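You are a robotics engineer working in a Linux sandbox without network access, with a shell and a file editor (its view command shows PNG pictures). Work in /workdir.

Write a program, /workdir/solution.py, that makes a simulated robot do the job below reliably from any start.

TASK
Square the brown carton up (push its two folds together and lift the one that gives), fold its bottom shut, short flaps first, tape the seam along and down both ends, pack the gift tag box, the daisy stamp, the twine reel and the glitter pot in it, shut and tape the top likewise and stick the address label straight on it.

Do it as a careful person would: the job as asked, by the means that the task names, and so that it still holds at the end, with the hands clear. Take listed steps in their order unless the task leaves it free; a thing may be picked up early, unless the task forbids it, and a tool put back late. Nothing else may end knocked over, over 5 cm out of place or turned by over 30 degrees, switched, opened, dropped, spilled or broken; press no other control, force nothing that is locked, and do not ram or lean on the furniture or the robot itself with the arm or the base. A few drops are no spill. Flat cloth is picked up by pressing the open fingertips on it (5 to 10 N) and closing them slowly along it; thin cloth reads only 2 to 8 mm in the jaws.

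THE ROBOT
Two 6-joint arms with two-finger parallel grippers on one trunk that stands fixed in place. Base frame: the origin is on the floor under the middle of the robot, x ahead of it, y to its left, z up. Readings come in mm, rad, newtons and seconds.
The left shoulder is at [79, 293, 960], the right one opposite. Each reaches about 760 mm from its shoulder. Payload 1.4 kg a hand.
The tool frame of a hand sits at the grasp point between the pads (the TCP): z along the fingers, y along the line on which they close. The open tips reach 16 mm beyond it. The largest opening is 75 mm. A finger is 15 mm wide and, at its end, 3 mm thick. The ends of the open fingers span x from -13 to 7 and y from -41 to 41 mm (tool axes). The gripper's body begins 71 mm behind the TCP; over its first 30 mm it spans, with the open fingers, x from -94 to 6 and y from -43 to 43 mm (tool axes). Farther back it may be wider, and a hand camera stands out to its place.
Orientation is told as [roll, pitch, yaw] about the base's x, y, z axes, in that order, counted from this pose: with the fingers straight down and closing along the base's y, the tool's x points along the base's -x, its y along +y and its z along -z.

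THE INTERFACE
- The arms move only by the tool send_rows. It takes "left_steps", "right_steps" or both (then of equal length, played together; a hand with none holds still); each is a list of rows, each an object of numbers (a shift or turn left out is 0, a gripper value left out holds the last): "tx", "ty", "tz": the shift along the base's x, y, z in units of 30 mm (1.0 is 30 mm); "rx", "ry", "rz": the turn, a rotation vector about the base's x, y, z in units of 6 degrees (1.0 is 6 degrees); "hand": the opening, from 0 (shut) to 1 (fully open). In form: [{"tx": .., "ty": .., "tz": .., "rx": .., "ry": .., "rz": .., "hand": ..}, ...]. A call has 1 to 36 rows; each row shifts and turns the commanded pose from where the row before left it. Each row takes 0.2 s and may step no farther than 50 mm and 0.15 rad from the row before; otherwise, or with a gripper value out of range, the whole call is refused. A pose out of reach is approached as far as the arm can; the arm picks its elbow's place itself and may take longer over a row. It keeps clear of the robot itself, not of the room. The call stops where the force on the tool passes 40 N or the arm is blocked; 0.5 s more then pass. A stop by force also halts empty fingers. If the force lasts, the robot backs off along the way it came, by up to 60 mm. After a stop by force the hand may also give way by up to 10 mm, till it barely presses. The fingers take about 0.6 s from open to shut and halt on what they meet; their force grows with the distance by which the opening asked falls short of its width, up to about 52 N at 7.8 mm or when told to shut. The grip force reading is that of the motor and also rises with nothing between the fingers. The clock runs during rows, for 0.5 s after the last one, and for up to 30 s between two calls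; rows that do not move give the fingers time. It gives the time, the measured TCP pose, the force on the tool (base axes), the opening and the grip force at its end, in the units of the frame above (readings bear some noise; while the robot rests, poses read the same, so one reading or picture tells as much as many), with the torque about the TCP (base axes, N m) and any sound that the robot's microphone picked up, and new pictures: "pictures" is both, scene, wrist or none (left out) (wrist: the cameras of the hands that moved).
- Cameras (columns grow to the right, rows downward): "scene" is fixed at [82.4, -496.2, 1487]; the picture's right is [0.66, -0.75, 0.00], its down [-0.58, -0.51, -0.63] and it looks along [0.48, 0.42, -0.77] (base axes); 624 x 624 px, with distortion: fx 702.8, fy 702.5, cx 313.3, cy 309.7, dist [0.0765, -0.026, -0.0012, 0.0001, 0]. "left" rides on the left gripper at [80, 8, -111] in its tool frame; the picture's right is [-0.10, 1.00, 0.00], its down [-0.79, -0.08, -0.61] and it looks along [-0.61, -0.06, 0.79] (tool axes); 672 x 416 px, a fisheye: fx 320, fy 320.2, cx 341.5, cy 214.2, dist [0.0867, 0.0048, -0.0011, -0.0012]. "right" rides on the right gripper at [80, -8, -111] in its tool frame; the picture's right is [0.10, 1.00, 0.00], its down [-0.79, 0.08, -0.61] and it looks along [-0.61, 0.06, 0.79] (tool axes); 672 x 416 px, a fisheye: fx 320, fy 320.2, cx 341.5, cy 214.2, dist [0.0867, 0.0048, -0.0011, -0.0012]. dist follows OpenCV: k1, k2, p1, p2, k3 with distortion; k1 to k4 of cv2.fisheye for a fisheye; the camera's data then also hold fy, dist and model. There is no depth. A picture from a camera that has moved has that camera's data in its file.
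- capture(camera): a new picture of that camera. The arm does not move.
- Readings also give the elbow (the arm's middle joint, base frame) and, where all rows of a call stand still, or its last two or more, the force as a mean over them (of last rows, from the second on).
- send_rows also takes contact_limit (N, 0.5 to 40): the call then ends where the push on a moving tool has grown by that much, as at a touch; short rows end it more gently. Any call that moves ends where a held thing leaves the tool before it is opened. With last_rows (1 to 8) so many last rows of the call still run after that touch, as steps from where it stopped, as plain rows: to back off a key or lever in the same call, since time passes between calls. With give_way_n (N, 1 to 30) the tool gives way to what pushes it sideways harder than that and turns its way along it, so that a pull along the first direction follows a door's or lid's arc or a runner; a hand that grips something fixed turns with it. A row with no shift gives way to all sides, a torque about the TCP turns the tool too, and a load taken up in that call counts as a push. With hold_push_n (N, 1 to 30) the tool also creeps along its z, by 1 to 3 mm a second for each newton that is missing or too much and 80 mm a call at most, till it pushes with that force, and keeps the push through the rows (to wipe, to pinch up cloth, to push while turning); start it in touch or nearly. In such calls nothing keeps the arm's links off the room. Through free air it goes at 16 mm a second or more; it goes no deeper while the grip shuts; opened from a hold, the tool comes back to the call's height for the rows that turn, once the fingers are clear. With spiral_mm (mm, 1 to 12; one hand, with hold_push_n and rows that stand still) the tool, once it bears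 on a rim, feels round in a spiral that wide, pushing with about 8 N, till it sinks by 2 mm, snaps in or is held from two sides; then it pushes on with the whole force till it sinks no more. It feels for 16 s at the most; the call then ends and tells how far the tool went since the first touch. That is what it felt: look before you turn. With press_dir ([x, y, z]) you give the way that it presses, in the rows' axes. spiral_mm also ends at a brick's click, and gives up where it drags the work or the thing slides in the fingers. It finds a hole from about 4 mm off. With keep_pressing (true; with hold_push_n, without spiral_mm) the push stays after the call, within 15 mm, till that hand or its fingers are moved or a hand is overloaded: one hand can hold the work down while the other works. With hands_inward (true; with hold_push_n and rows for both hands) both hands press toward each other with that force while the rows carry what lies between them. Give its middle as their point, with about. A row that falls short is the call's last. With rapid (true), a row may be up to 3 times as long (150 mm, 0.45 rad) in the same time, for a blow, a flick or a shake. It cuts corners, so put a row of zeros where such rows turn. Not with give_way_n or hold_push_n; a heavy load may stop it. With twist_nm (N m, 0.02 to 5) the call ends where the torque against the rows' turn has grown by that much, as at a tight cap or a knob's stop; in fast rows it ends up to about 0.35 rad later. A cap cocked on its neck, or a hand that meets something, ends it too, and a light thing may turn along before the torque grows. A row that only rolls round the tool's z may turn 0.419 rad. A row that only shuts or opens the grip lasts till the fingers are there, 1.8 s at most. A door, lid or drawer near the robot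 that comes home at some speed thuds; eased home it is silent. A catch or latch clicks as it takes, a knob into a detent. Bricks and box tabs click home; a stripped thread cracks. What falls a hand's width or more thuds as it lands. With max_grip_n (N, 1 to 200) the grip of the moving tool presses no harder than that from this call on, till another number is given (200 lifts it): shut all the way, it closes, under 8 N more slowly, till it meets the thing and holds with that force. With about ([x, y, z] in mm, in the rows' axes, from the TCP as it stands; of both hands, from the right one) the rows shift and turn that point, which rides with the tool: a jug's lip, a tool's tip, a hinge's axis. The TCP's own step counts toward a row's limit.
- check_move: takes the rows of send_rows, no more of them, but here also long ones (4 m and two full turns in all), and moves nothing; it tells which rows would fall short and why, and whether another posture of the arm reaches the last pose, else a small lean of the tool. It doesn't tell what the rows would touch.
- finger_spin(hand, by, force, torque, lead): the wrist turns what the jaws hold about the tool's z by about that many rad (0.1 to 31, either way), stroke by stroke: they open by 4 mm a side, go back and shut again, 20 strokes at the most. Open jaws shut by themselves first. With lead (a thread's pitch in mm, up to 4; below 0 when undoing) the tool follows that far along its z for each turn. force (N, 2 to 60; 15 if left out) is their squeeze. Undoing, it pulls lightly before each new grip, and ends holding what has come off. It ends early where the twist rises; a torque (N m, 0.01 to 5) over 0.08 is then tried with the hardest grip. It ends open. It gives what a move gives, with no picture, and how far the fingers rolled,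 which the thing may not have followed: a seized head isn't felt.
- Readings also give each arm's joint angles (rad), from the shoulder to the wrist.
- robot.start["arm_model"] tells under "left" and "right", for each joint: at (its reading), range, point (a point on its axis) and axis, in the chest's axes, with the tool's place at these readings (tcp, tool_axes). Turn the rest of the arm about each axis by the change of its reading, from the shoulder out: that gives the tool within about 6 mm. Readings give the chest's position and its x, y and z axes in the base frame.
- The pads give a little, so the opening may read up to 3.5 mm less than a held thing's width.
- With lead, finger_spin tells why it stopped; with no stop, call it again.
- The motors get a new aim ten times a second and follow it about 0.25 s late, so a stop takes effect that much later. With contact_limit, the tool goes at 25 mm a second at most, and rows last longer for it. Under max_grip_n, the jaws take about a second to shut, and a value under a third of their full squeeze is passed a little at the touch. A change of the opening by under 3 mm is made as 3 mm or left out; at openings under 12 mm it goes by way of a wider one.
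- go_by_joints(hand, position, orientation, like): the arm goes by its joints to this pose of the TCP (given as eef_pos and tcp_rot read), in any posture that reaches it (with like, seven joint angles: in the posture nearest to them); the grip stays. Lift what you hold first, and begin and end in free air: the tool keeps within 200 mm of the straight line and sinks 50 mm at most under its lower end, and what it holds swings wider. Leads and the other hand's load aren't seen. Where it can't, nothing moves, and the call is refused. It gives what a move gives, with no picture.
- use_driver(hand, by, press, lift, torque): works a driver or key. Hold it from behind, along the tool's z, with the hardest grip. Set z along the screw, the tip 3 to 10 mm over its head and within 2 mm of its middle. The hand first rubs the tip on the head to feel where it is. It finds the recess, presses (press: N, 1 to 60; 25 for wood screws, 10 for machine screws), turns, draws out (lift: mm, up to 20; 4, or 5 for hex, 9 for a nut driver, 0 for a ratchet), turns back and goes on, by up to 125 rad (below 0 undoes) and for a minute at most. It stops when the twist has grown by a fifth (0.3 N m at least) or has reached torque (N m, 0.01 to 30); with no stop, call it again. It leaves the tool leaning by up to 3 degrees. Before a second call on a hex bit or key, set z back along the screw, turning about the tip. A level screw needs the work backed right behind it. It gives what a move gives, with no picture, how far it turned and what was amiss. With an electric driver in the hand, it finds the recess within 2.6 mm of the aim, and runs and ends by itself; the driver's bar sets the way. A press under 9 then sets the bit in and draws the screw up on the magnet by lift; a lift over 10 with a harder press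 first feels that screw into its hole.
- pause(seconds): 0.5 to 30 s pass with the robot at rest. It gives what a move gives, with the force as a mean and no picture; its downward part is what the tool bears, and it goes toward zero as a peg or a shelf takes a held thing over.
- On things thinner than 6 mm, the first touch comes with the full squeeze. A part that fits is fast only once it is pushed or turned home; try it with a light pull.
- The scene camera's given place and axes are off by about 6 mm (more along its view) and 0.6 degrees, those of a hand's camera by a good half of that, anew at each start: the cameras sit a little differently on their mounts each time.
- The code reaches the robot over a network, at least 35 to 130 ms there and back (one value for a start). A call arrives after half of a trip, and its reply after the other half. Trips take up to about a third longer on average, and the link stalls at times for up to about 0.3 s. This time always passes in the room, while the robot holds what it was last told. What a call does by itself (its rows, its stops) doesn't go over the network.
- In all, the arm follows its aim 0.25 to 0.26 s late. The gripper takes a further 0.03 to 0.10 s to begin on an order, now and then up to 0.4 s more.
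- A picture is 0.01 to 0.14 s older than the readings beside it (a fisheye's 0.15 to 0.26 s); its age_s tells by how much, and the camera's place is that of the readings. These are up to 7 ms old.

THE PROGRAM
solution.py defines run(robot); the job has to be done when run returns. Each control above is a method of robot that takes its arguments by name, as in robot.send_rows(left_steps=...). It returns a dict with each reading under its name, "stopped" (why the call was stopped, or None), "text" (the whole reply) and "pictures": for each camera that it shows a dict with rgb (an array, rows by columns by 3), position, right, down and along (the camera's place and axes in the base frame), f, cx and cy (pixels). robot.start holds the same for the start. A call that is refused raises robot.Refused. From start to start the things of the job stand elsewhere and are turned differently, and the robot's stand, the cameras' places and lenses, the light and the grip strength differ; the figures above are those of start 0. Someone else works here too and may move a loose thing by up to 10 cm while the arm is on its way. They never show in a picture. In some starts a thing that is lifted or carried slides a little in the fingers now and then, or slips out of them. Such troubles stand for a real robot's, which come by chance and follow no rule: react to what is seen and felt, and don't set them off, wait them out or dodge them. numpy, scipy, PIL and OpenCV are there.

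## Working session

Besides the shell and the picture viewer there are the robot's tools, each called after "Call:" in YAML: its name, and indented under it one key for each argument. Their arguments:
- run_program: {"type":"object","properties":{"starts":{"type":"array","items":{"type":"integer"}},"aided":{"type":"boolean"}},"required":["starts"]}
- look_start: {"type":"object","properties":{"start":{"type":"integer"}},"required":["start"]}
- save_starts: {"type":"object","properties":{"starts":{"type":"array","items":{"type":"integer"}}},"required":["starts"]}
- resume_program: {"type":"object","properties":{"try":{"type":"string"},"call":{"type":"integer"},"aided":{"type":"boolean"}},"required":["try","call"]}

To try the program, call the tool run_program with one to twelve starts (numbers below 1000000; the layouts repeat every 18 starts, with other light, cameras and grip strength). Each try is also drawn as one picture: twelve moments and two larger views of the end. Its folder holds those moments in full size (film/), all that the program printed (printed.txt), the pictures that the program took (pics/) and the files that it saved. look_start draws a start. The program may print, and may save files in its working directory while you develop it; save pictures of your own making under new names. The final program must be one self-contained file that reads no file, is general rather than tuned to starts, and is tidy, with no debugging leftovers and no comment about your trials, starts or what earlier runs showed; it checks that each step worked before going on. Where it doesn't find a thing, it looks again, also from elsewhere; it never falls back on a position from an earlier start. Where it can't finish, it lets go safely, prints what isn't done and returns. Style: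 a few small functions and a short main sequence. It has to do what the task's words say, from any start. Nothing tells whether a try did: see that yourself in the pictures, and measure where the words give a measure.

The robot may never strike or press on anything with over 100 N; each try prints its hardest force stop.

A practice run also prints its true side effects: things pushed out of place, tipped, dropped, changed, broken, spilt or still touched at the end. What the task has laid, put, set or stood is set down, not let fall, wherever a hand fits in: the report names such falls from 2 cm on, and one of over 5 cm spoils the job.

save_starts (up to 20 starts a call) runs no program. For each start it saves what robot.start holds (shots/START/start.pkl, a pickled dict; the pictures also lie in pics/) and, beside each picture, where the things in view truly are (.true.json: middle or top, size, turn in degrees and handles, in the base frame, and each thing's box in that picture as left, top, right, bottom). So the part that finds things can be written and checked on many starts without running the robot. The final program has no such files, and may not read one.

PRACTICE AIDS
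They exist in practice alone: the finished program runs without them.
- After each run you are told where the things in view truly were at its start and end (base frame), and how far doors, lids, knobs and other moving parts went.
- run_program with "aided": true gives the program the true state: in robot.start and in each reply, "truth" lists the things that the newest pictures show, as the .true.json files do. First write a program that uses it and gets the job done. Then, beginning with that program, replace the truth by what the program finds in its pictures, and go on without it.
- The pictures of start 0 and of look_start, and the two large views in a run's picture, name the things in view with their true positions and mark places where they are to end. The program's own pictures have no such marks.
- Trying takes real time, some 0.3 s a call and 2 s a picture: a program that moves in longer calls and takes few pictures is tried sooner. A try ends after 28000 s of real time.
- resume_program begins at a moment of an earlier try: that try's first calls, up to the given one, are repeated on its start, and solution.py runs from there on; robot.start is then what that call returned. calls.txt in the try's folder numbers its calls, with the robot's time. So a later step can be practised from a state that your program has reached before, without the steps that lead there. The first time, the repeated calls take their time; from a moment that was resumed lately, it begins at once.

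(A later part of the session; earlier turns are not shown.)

```bash
cd /workdir; wc -l src/*.py; cat build.sh; cat dev/x.py; cat src/a_geom.py src/b_arm.py src/b_room.py
```

```text
   150 src/a_geom.py
   163 src/b_arm.py
   186 src/b_room.py
   216 src/c_rig.py
   162 src/d_mat.py
    63 src/e_cal.py
   144 src/e_find.py
    54 src/f_a_model.py
   159 src/f_b_see.py
   296 src/f_c_fold.py
   165 src/g_gun.py
    94 src/h_pack.py
    63 src/i_label.py
   279 src/y_job.py
     9 src/z_run.py
  2203 total
#!/bin/bash
# usage: build.sh experiment [checkpoint file]
cd /workdir; cat src/[a-y]*.py dev/harness.py $1 > solution.py
if [ -n "$2" ]; then echo "CK = '$(base64 -w0 $2)'" >> solution.py; grep "CHECKPOINT $(basename $2 .pkl | cut -c4-) " $(dirname $2)/log.txt; else echo "CK = ''" >> solution.py; fi
python3 -m py_compile solution.py
STOP=4; MOST_TROUBLES=3; SNAPS=False
import copy
import itertools

import cv2
import numpy as np
from scipy import ndimage, stats
from scipy.optimize import least_squares
from scipy.spatial import cKDTree
from scipy.spatial.transform import Rotation

TABLE = 740.0
X, Y, Z = np.eye(3)
DOWN = np.diag([-1.0, 1.0, -1.0])


class Trouble(Exception):
    """A step could not be done."""


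# ---------------------------------------------------------------- geometry

def vec(*values):
    return np.array(values, float)


def unit(v):
    return v / np.linalg.norm(v, axis=-1, keepdims=True)


def turn(axis, degrees):
    """The rotation about an axis by one angle, or by each of many."""
    K, a = np.cross(np.eye(3), axis), np.radians(degrees)[..., None, None]
    return np.eye(3) + np.sin(a) * K + (1 - np.cos(a)) * (K @ K)


def rotvec(R):
    return Rotation.from_matrix(R).as_rotvec()


def pose(p=(0, 0, 0), R=np.eye(3)):
    T = np.zeros(np.broadcast_shapes(np.shape(p)[:-1], R.shape[:-2]) + (4, 4))
    T[..., :3, :3], T[..., :3, 3], T[..., 3, 3] = R, p, 1
    return T


def inv(T):
    return np.linalg.inv(T)


def apply(T, points):
    return np.asarray(points, float) @ T[:3, :3].T + T[:3, 3]


def nudge(six):
    """The small motion given by a shift (mm) and a rotation vector (rad)."""
    return pose(six[:3], Rotation.from_rotvec(six[3:6]).as_matrix())


def flat_pose(x, y, degrees, z=TABLE):
    return pose((x, y, z), turn(Z, degrees))


def heading(T):
    return np.degrees(np.arctan2(T[1, 0], T[0, 0]))


def wrap(degrees, period=360):
    return (degrees + period / 2) % period - period / 2


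def between(A, B, share):
    R = Rotation.from_rotvec(share * rotvec(B[:3, :3] @ A[:3, :3].T)).as_matrix() @ A[:3, :3]
    return pose(A[:3, 3] + share * (B[:3, 3] - A[:3, 3]), R)


def slide(start, goal, shares):
    return np.array([between(start, goal, share) for share in shares])


def gap(A, B):
    """Distance (mm) and angle (degrees) from one pose to another."""
    return vec(np.linalg.norm(B[:3, 3] - A[:3, 3]), np.degrees(np.linalg.norm(rotvec(B[:3, :3] @ A[:3, :3].T))))


def within(A, B, mm, degrees):
    return all(gap(A, B) < (mm, degrees))


class View:
    """A picture with the lens and the place of its camera."""

    def __init__(self, picture, T=None, gains=1):
        self.rgb = picture["rgb"]
        self.tint(gains)
        self.focal = vec(picture["f"], picture["fy"])
        self.centre = vec(picture["cx"], picture["cy"])
        self.dist = np.array(picture["dist"], float)
        self.fisheye = picture["model"] == "fisheye"
        axes = np.column_stack([picture[k] for k in ("right", "down", "along")])
        self.told = pose(picture["position"], Rotation.from_matrix(axes).as_matrix())
        self.T = self.told if T is None else T
        self.clear = np.ones(self.rgb.shape[:2], np.float32)

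    def tint(self, gains):
        self.rgb = np.clip(self.rgb * np.float32(gains), 0, 255).astype(np.uint8)

    def cover(self, centres, radii):
        """Marks the parts of the picture that these balls hide."""
        for pixel, size in zip(self.project(centres), radii * self.focal[0] / np.linalg.norm(centres - self.T[:3, 3], axis=1)):
            cv2.circle(self.clear, tuple(map(int, pixel)), int(size), 0, -1)

    def project(self, points, T=None):
        """Pixels of points; those behind the camera land far outside the picture."""
        p = apply(inv(self.T if T is None else T), points)
        x, y, z = p[..., 0], p[..., 1], p[..., 2]
        k = self.dist
        if self.fisheye:
            r = np.hypot(x, y) + 1e-9
            a = np.arctan2(r, z)
            s = a * (1 + k[0] * a**2 + k[1] * a**4 + k[2] * a**6 + k[3] * a**8) / r
            u, v, seen = x * s, y * s, a < 1.35
        else:
            x, y = x / np.maximum(z, 1), y / np.maximum(z, 1)
            r2 = x * x + y * y
            s = 1 + k[0] * r2 + k[1] * r2**2 + k[4] * r2**3
            u = x * s + 2 * k[2] * x * y + k[3] * (r2 + 2 * x * x)
            v = y * s + k[2] * (r2 + 2 * y * y) + 2 * k[3] * x * y
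            seen = r2 < 1.2
        return np.where(seen[..., None], np.stack([u, v], -1) * self.focal + self.centre, -9999.0)

    def rays(self, pixels):
        K = vec(self.focal[0], 0, self.centre[0], 0, self.focal[1], self.centre[1], 0, 0, 1).reshape(3, 3)
        undistort = cv2.fisheye.undistortPoints if self.fisheye else cv2.undistortPoints
        xy = undistort(np.asarray(pixels, float).reshape(-1, 1, 2), K, self.dist).reshape(-1, 2)
        return unit(np.column_stack([xy, np.ones(len(xy))])) @ self.T[:3, :3].T

    def at_height(self, pixels, z):
        d = self.rays(pixels)
        return self.T[:3, 3] + d * ((z - self.T[2, 3]) / d[:, 2:])

    def sample(self, image, points, T=None):
        px = self.project(points, T).astype(np.float32)
        px = px.reshape(px.shape[0], -1, 2)
        out = cv2.remap(image, px[..., 0], px[..., 1], cv2.INTER_LINEAR)
        return out.reshape(np.shape(points)[:-1] + image.shape[2:])

    def rectify(self, image, plane, xs, ys):
        """The image as it falls on the x-y plane of a frame: rows follow ys, columns xs."""
        gx, gy = np.meshgrid(xs, ys)
        return self.sample(image, apply(plane, np.stack([gx, gy, 0 * gx], -1)))


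# ---------------------------------------------------------------- arms

LINKS = vec([0, 0, 0], [20, 0, 0], [0, 0, 264], [245, 0, 60], [74, 0, 0], [0, 0, 0])
AXES = vec(Z, Y, Y, Y, Z, X)
FLANGE = pose((166.3, 0, -44), vec([0, 0, 1], [0, 1, 0], [-1, 0, 0]))
LOW = vec(-2.5, -1.536, -1.536, -1.536, -1.536, -2.06)
HIGH = vec(2.5, 2.06, 1.483, 1.536, 1.536, 2.06)
MASSES = vec(0, 1.3, 0.9, 0.46, 0.35, 0.8)
CENTRES = vec([0, 0, 0], [0, 0, 132], [125, 0, 55], [60, 0, 0], [10, 0, 0], [80, 0, 0])
SAG = np.radians([0.07, 0.07, 0.06, 0.3, 0.45, 0.45])
STIFFNESS = vec(80, 80, 80, 10, 10, 10)
FRICTION = np.radians([0.22, 0.55, 0.4, 0.4, 0.35, 0.35])
TIP = vec(-3, 0, 16)
# Spread of an arm's unknowns: joint offsets, camera mount, stand, sag.
SPREAD = np.r_[np.radians([0.4, 0.4, 0.4, 2.5, 2.5, 2.5]), [2.5] * 3, [0.005] * 3, 15, 15, 3, 0.001, 0.001, 0.006, SAG * 0.3]


class Arm:
    """One arm: its kinematics, the errors of its readings and the pose that it was last told."""

    def __init__(self, side):
        self.side = side
        self.sign = 1 if side == "right" else -1
        self.base = vec(60, -300 * self.sign, 960)
        self.aim = None
        self.opening = 1.0
        self.errors, self.gains = np.zeros(len(SPREAD)), 1
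        self.goal, self.push, self.slack = None, np.zeros(3), np.zeros(6)
        self.unload()

    def unload(self):
        """Forgets what the hand holds: its name, the grip on it, where it was taken, the balls that cover it and its weight."""
        self.load = self.grip = self.taken_at = None
        self.held, self.weight, self.weight_at, self.point = np.zeros((0, 4)), 0.0, TIP, TIP

    def read(self, reply):
        def get(name):
            return np.array(reply[f"{self.side}_{name}"], float)

        self.reading = pose(get("eef_pos"), Rotation.from_euler("xyz", get("tcp_rot")).as_matrix() @ DOWN)
        self.force, self.width = get("wrist_force"), float(get("gripper_width"))
        q = get("joint angles")
        self.q = vec(self.sign * q[0], q[1], q[3] - np.pi / 2, q[4], self.sign * (np.pi / 2 - q[5]), self.sign * q[6])
        if self.aim is None:
            self.aim = self.goal = self.reading
            self.wanted = self.q

    def frames(self, q):
        """The poses of the six links and of the tool."""
        out = [pose(self.base)]
        for k in range(6):
            out.append(out[-1] @ pose(LINKS[k], turn(AXES[k], np.degrees(q[..., k]))))
        return out[1:] + [out[-1] @ FLANGE]

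    def joints(self, T):
        """Joint angles for tool poses, and their least distance from a limit (negative: out of reach)."""
        W = T @ inv(FLANGE)
        x, y, z = np.moveaxis(W[..., :3, 3] - self.base, -1, 0)
        yaw = np.arctan2(y, x)
        R = turn(Z, -np.degrees(yaw)) @ W[..., :3, :3]
        swing = np.arcsin(np.clip(R[..., 1, 0], -1, 1))
        pitch = (np.arctan2(-R[..., 2, 0], R[..., 0, 0]) + np.pi / 2) % (2 * np.pi) - np.pi / 2
        roll = np.arctan2(-R[..., 1, 2], R[..., 1, 1])
        r, h = np.hypot(x, y) - 20 - 74 * np.cos(pitch), z + 74 * np.sin(pitch)
        upper, fore, span = 264.0, np.hypot(245, 60), np.hypot(r, h)
        bend = np.arccos(np.clip((span**2 - upper**2 - fore**2) / (2 * upper * fore), -1, 1))
        shoulder = np.arctan2(r, h) - np.arctan2(fore * np.sin(bend), upper + fore * np.cos(bend))
        elbow = bend - np.arctan2(245, 60)
        q = np.stack([yaw, shoulder, elbow, pitch - shoulder - elbow, swing, roll], -1)
        low, high = LOW + np.maximum(self.errors[:6], 0), HIGH + np.minimum(self.errors[:6], 0)
        return q, np.minimum(np.minimum(q - low, high - q).min(-1), (upper + fore - 2 - span) / 100)

    def weight_torques(self, q):
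        frames = np.array(self.frames(q)[:6])
        centres = np.einsum("nij,nj->ni", frames[:, :3, :3], CENTRES) + frames[:, :3, 3]
        outer = np.triu(np.ones((6, 6))) * MASSES
        moments = outer @ centres - outer.sum(1)[:, None] * frames[:, :3, 3]
        return np.einsum("ni,nij,nj->n", np.cross(moments, -0.00981 * Z), frames[:, :3, :3], AXES)

    def true(self, told=None, errors=None):
        """Where the tool really is when it reads the pose told."""
        e = self.errors if errors is None else errors
        q = self.joints(self.reading if told is None else told)[0]
        T = self.frames(q + e[:6] + (SAG + e[18:]) * self.weight_torques(q))[-1]
        return pose(self.base) @ nudge(e[12:18]) @ pose(-self.base) @ T

    def told(self, T):
        """The reading at which the tool really has the pose T."""
        told = T
        for _ in range(3):
            told = told @ inv(self.true(told)) @ T
        return told

    def torques(self, q):
        """The joint torques (N m) that the push and the thing held ask for."""
        return (self.levers(q, self.point) @ self.push + self.levers(q, self.weight_at) @ Z * self.weight) / 1000

    def command(self, T, push):
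        """The pose to tell, so that the soft joints bring the tool to T and it pushes there with this force."""
        q = self.joints(self.told(T))[0]
        self.slack = np.clip(self.slack + 4 * (q - self.wanted), -FRICTION, FRICTION)
        self.goal, self.push, self.wanted = T, push, q
        if push.any():
            self.push = push * min(self.strength(q, unit(push)) / np.linalg.norm(push), 1)
        return self.frames(q + self.slack + self.torques(q) * (1 / STIFFNESS + SAG))[-1]

    def levers(self, q, point):
        """How a point of the tool moves (mm) as each joint turns."""
        frames = np.stack(self.frames(q), -3)
        axes = np.einsum("...nij,nj->...ni", frames[..., :6, :3, :3], AXES)
        return np.cross(axes, (frames[..., 6:, :3, :3] @ point + frames[..., 6:, :3, 3]) - frames[..., :6, :3, 3])

    def strength(self, q, way):
        """The hardest push (N) for which the hand does not trail its command so far that the arm counts as blocked."""
        turns = self.levers(q, self.point) @ way * (1 / STIFFNESS + SAG) / 1000
        give = np.linalg.norm(np.einsum("...n,...ni->...i", turns, self.levers(q, np.zeros(3))), axis=-1)
        return 72 / np.maximum(give - 2.5, 2.5)

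    def accept(self):
        """Takes the place at which the hand has come to rest in free air as the one that was asked for."""
        self.goal, self.push = self.now(), np.zeros(3)
        self.wanted = self.joints(self.told(self.goal))[0]
        self.aim = self.command(self.goal, self.push)

    def now(self):
        """Where the tool really is, with the give of the links under its load."""
        return self.true(self.frames(self.q - SAG * self.torques(self.q))[-1])

    def lag(self):
        """How far the working point is short of its goal, and the further push that would take it there."""
        levers = self.levers(self.q, self.point)
        short = apply(self.goal, self.point) - apply(self.now(), self.point)
        return short, np.linalg.solve(levers.T * (1 / STIFFNESS + SAG) @ levers / 1000 + np.eye(3), short)

    def camera(self, view, reading, errors=None):
        e = self.errors if errors is None else errors
        return self.true(reading, e) @ inv(reading) @ view.told @ nudge(e[6:12])

    def margin(self, T):
        return self.joints(T)[1]

    def bearing(self, p):
        return np.degrees(np.arctan2(p[1] - self.base[1], p[0] - self.base[0]))


def facing(along, camera_side):
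    """The tool's axes with the fingers along one direction and the camera on the given side."""
    z = unit(vec(*along))
    x = unit(camera_side - z * (z @ camera_side))
    return np.column_stack([x, np.cross(z, x), z])


def tip_at(point, R):
    return pose(point - R @ TIP, R)


def touch(points, normals, R):
    """Poses in which the end of the shut fingers lies on surfaces, and how steeply the fingers' sides rise from them."""
    x, y, z = np.moveaxis(np.einsum("...ij,...i->...j", R, normals), -1, 0)
    corner = np.stack([10 * np.tanh(5 * x), 3 * np.tanh(5 * y), 0 * z], -1)
    return tip_at(points + np.einsum("...ij,...j->...i", R, corner), R), -z - 0.75 * np.maximum(x, 0) - 0.2 * np.abs(y)


# ---------------------------------------------------------------- keeping clear

# Balls (x, y, z, radius) that cover the arm: one open finger, the hand, the wrist and the two long links.
FINGER = vec([-7, 2, 13, 3], [3, 2, 13, 3], [-13, 3, 3, 4], [2, 3, 3, 5], [-21, 5, -9, 6], [1, 5, -9, 6], [-10, 6, -16, 7],
             [-33, 7, -25, 8], [-1, 7, -25, 8], [-18, 8, -32, 9], [-48, 10, -42, 11], [-3, 10, -42, 11], [-26, 12, -52, 13],
             [-80, 13, -62, 14], [-56, 14, -62, 15], [-6, 14, -62, 15])
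HAND = vec(*[[x, y, -78, 18] for x in (-79, -44, -9) for y in (-30, 0, 30)], [-84, 0, -102, 16], [-44, 0, -108, 31], [-44, 0, -138, 31],
           [0, 0, -124, 9], [20, 0, -124, 9], [40, 0, -124, 9], [60, 0, -124, 9], [87, 0, -123, 22])
WRIST = vec([0, 0, 0, 42], [45, 0, 10, 42], [55, 0, 65, 45])
FOREARM = vec([0, 0, 0, 50], [60, 0, 55, 40], [120, 0, 60, 38], [180, 0, 60, 38])
UPPER_ARM = vec([0, 0, 70, 45], [0, 0, 135, 45], [0, 0, 200, 45])

# Boxes (two corners each) that cover the things, each in its own frame. The table and the room have the mat's frame.
TABLE_EDGE = -245
SHAPES = {"table": [((TABLE_EDGE, -900, -200), (500, 640, 0))],
          "room": [((-1500, 630, -700), (700, 900, 1500)), ((70, 400, 0), (330, 630, 130)), ((130, -700, 0), (400, -430, 100))],
          "trunk": [((-300, -400, 0), (150, 400, 900)), ((-900, -900, 1380), (1200, 900, 1900))],
          "leaflet": [((0, -230, 0), (150, 230, 360))], "tray": [((-92, -92, 0), (92, 92, 14))],
          "feeder": [((-34, -62, -75), (88, 62, 1))], "label": [((-57, -38, -2), (0, 38, 3))],
          "gun": [((-153, -27, -29), (-20, -5, 16)), ((-15, -33, -29), (89, 64, 29)), ((80, -60, -29), (154, 30, 27))],
          "gift tag box": [((-35, -22.5, 0), (35, 22.5, 28))], "daisy stamp": [((-25, -18, 0), (25, 18, 25))],
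          "twine reel": [((-20, -20, 0), (20, 20, 34))], "glitter pot": [((-18, -18, 0), (18, 18, 34))]}


def balls(arm, q, opening=None):
    """Centres and radii of the balls that cover an arm and what it holds."""
    parts = {6: np.vstack([FINGER, FINGER * (1, -1, 1, 1), HAND, arm.held]), 3: WRIST, 2: FOREARM, 1: UPPER_ARM}
    frames = arm.frames(q)
    centres = [part[:, :3] @ np.swapaxes(frames[k][..., :3, :3], -1, -2) + frames[k][..., None, :3, 3] for k, part in parts.items()]
    apart = 37.5 * np.asarray(arm.opening if opening is None else opening)[..., None, None] * frames[6][..., None, :3, 1]
    centres[0][..., :32, :] += apart * np.repeat((1, -1), 16)[:, None]
    return np.concatenate(centres, -2), np.concatenate([part[:, 3] for part in parts.values()])


def block(T, low, high):
    """A box between two corners in a frame."""
    low, high = vec(*low), vec(*high)
    return inv(T @ pose((low + high) / 2)).astype(np.float32), np.abs(high - low).astype(np.float32) / 2


def blocks_of(name, T):
    return [block(T, low, high) for low, high in SHAPES[name]]


def distances(points, blocks):
    """Signed distance of each point from the nearest block."""
    points, least = points.astype(np.float32), np.float32(1e3)
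    for T, half in blocks:
        beyond = np.abs(points @ np.swapaxes(T[..., :3, :3], -1, -2) + T[..., None, :3, 3]) - half
        outside = np.maximum(beyond, 0)
        deepest = np.maximum(np.maximum(beyond[..., 0], beyond[..., 1]), beyond[..., 2])
        least = np.minimum(least, np.sqrt(np.einsum("...i,...i", outside, outside)) + np.minimum(deepest, 0))
    return least


def arm_blocks(arm, T=None, opening=None):
    """Blocks that cover an arm, for the other one to avoid."""
    frames = arm.frames(arm.joints(arm.goal if T is None else T)[0])
    wide = 37.5 * (arm.opening if opening is None else opening)
    return [block(frames[6], (-25, -wide - 8, -12), (8, wide + 8, 16)), block(frames[6], (-55, -wide - 20, -45), (8, wide + 20, -12)),
            block(frames[6], (-94, -wide - 30, -112), (8, wide + 30, -45)), block(frames[6], (-75, -30, -166), (-13, 30, -112)),
            block(frames[6], (-13, -20, -142), (105, 20, -104)), block(frames[3], (-38, -38, -38), (98, 38, 105)),
            block(frames[2], (-40, -38, 0), (245, 38, 98)), block(frames[1], (-45, -45, 0), (45, 45, 300))]


def room_left(arm, q, blocks, opening=None, touching=False):
    """The least gap between an arm and the blocks. At work, the fingertips may touch and the rest needs ever more room."""
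    centres, radii = balls(arm, q, opening)
    if touching:
        radii = radii + np.r_[np.tile(np.clip((4 - FINGER[:, 2]) * 0.1, -8, 6) - 12 * (FINGER[:, 2] > 0), 2), np.full(len(radii) - 32, 6)]
    return (distances(centres, blocks) - radii).min(-1)


def orientations(step=15):
    """Tool axes in all directions that point level or downward, each at all rolls."""
    leans = [turn(Z, spin) @ turn(Y, -lean) @ turn(Z, -spin) for lean in range(0, 106, step * 2 // 3)
             for spin in np.linspace(0, 360, int(360 / step * np.sin(np.radians(lean))) + 1, endpoint=False)]
    return (np.array(leans)[:, None] @ turn(Z, np.arange(0, 360, step)) @ DOWN).reshape(-1, 3, 3)


ORIENTATIONS = orientations()
DOWNWARD = ORIENTATIONS[ORIENTATIONS[:, 2, 2] < -0.3]
TURNS, NEIGHBOURS = cKDTree(DOWNWARD.reshape(-1, 9)).query(DOWNWARD.reshape(-1, 9), 19)
TURNS = 15 * TURNS**2


def rate(arm, paths, blocks, opening=None, touching=True):
    """Marks for paths (path, step, pose) by their distance from the joints' limits and from things: below 0 is no good."""
    q, margin = arm.joints(paths)
    marks = (margin.min(1) - 0.04) * 60
    marks[np.abs(np.diff(q, axis=1)).max((1, 2), initial=0) > 1.5] = -99
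    good = marks > (0 if (marks > 1).sum() > 20 else -2)
    marks[~good] -= 50
    if good.any():
        gaps = room_left(arm, q[good], blocks, opening, touching).min(1)
        worst = np.minimum(marks[good], gaps)
        marks[good] = np.where(worst < 0, worst, 1 / (1 / (np.abs(marks[good]) + 1e-3) + 1 / (np.abs(gaps) + 1e-3) + 0.05))
    return marks


def route(arm, goal, blocks, want=30):
    """Joint angles on a clear way from where the arm is to the goal: direct, or by one or two places in between."""
    start, end = arm.joints(arm.goal)[0], arm.joints(goal)[0]
    ends = room_left(arm, np.array([start, end]), blocks)
    spread = 0

    def clear(a, b, count=70):
        q = a[..., None, :] + np.linspace(0, 1, count)[:, None] * (b - a)[..., None, :]
        need = np.minimum(*[least - 2 + 90 * (1 - spread) * np.abs(q - at).max(-1) for least, at in zip(ends, (start, end))])
        return (room_left(arm, q, blocks) > np.minimum(need, want * (1 - spread))).all(-1)

    if clear(start, end):
        return [end]
    rng = np.random.default_rng(0)
    for spread in (0.1, 0.2, 0.3, 0.45, 0.6, 0.75):
        hands = arm.frames(start + rng.choice((0, 0, 0.2, 0.5, 0.8, 1, 1), (240, 1)) * (end - start))[-1]
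        lifts = rng.normal(0, 100 * spread, (240, 3)) + rng.random((240, 1)) * (120 + 300 * spread) * Z
        turns = Rotation.from_rotvec(rng.normal(0, spread, (240, 3))).as_matrix()
        vias, margin = arm.joints(pose(lifts) @ hands @ pose(-60 * rng.random((240, 1)) * Z, turns))
        vias = vias[margin > 0.08]
        vias = vias[room_left(arm, vias, blocks) > want * (1 - spread)]
        firsts, lasts = vias[clear(start, vias, 15)], vias[clear(vias, end, 15)]
        ways = [(a, b) for a in firsts for b in lasts]
        ways.sort(key=lambda way: np.linalg.norm(np.diff([start, *way, end], axis=0) * (2, 2, 2, 1, 1, 0.5), axis=1).sum())
        for a, b in ways[:80]:
            if clear(a, b, 15) and clear(a, b) and clear(start, a) and clear(b, end):
                return [a, b, end]
    raise Trouble(f"the {arm.side} arm found no clear way")


# A plan is (merit, mark, path): the mark tells how much room the path leaves, the merit also counts what it costs.

def best(arm, paths, blocks, opening, cost=0):
    """The plan for the best of many paths for a hand at work."""
    marks = rate(arm, paths, blocks, opening)
    merits = np.where(marks > 0, 100 + marks - cost, marks - np.asarray(cost) / 10)
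    k = np.argmax(merits)
    return merits[k], marks[k], paths[k]


def cheapest(costs, stiffness):
    """The total cost and the chain of neighbouring tool axes, one a step, that costs least."""
    totals, sources = costs[:, 0], []
    for cost in costs.T[1:]:
        ways = totals[NEIGHBOURS] + stiffness * TURNS
        sources.append(np.take_along_axis(NEIGHBOURS, ways.argmin(1)[:, None], 1)[:, 0])
        totals = ways.min(1) + cost
    chosen = [totals.argmin()]
    for source in reversed(sources):
        chosen.insert(0, source[chosen[0]])
    return totals.min(), chosen


def smoothest(arm, poses, blocks, opening, costs, stiffness=1):
    """The plan that takes at each step one of the poses (axes, step), keeping clear and turning little."""
    steps = np.arange(poses.shape[1])
    blocks = [[(T[k] if T.ndim > 2 else T, half) for T, half in blocks] for k in steps]
    marks = np.column_stack([rate(arm, poses[:, k:k + 1], blocks[k], opening) for k in steps])
    costs = costs + np.where(marks > 0, 10 / (np.abs(marks) + 0.5), 30 - 20 * marks)
    for _ in range(25):
        total, chosen = cheapest(costs, stiffness)
        path, marked = poses[chosen, steps], marks[chosen, steps]
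        turns = {k: rate(arm, slide(poses[chosen[k - 1], k], path[k], (0.3, 0.7))[None], blocks[k], opening)[0] for k in steps[1:] if chosen[k] != chosen[k - 1]}
        cuts = [k for k, mark in turns.items() if mark < 0.7 * marked[k - 1:k + 1].min()]
        if not cuts or marked.min() < -3:
            break
        for k in cuts:
            costs[chosen[k - 1:k + 1], (k - 1, k)] += 2
    return 100 - total - 10 * len(cuts), min([*marked, *turns.values()]), path


def near(wanted, degrees):
    """The tool axes within an angle of the wanted ones, and how far off each is."""
    offs = np.degrees(np.linalg.norm(rotvec(ORIENTATIONS @ wanted.T), axis=1))
    return np.concatenate([[wanted], ORIENTATIONS[offs < degrees]]), np.r_[0, offs[offs < degrees]]


def weakness(arm, T, push, way=-Z):
    """By how many newtons a hand in these poses falls short of pushing so hard."""
    return np.maximum(push - arm.strength(arm.joints(T)[0], way), 0)


def lifted(T):
    return pose(40 * Z) @ T @ pose(-20 * Z)
```

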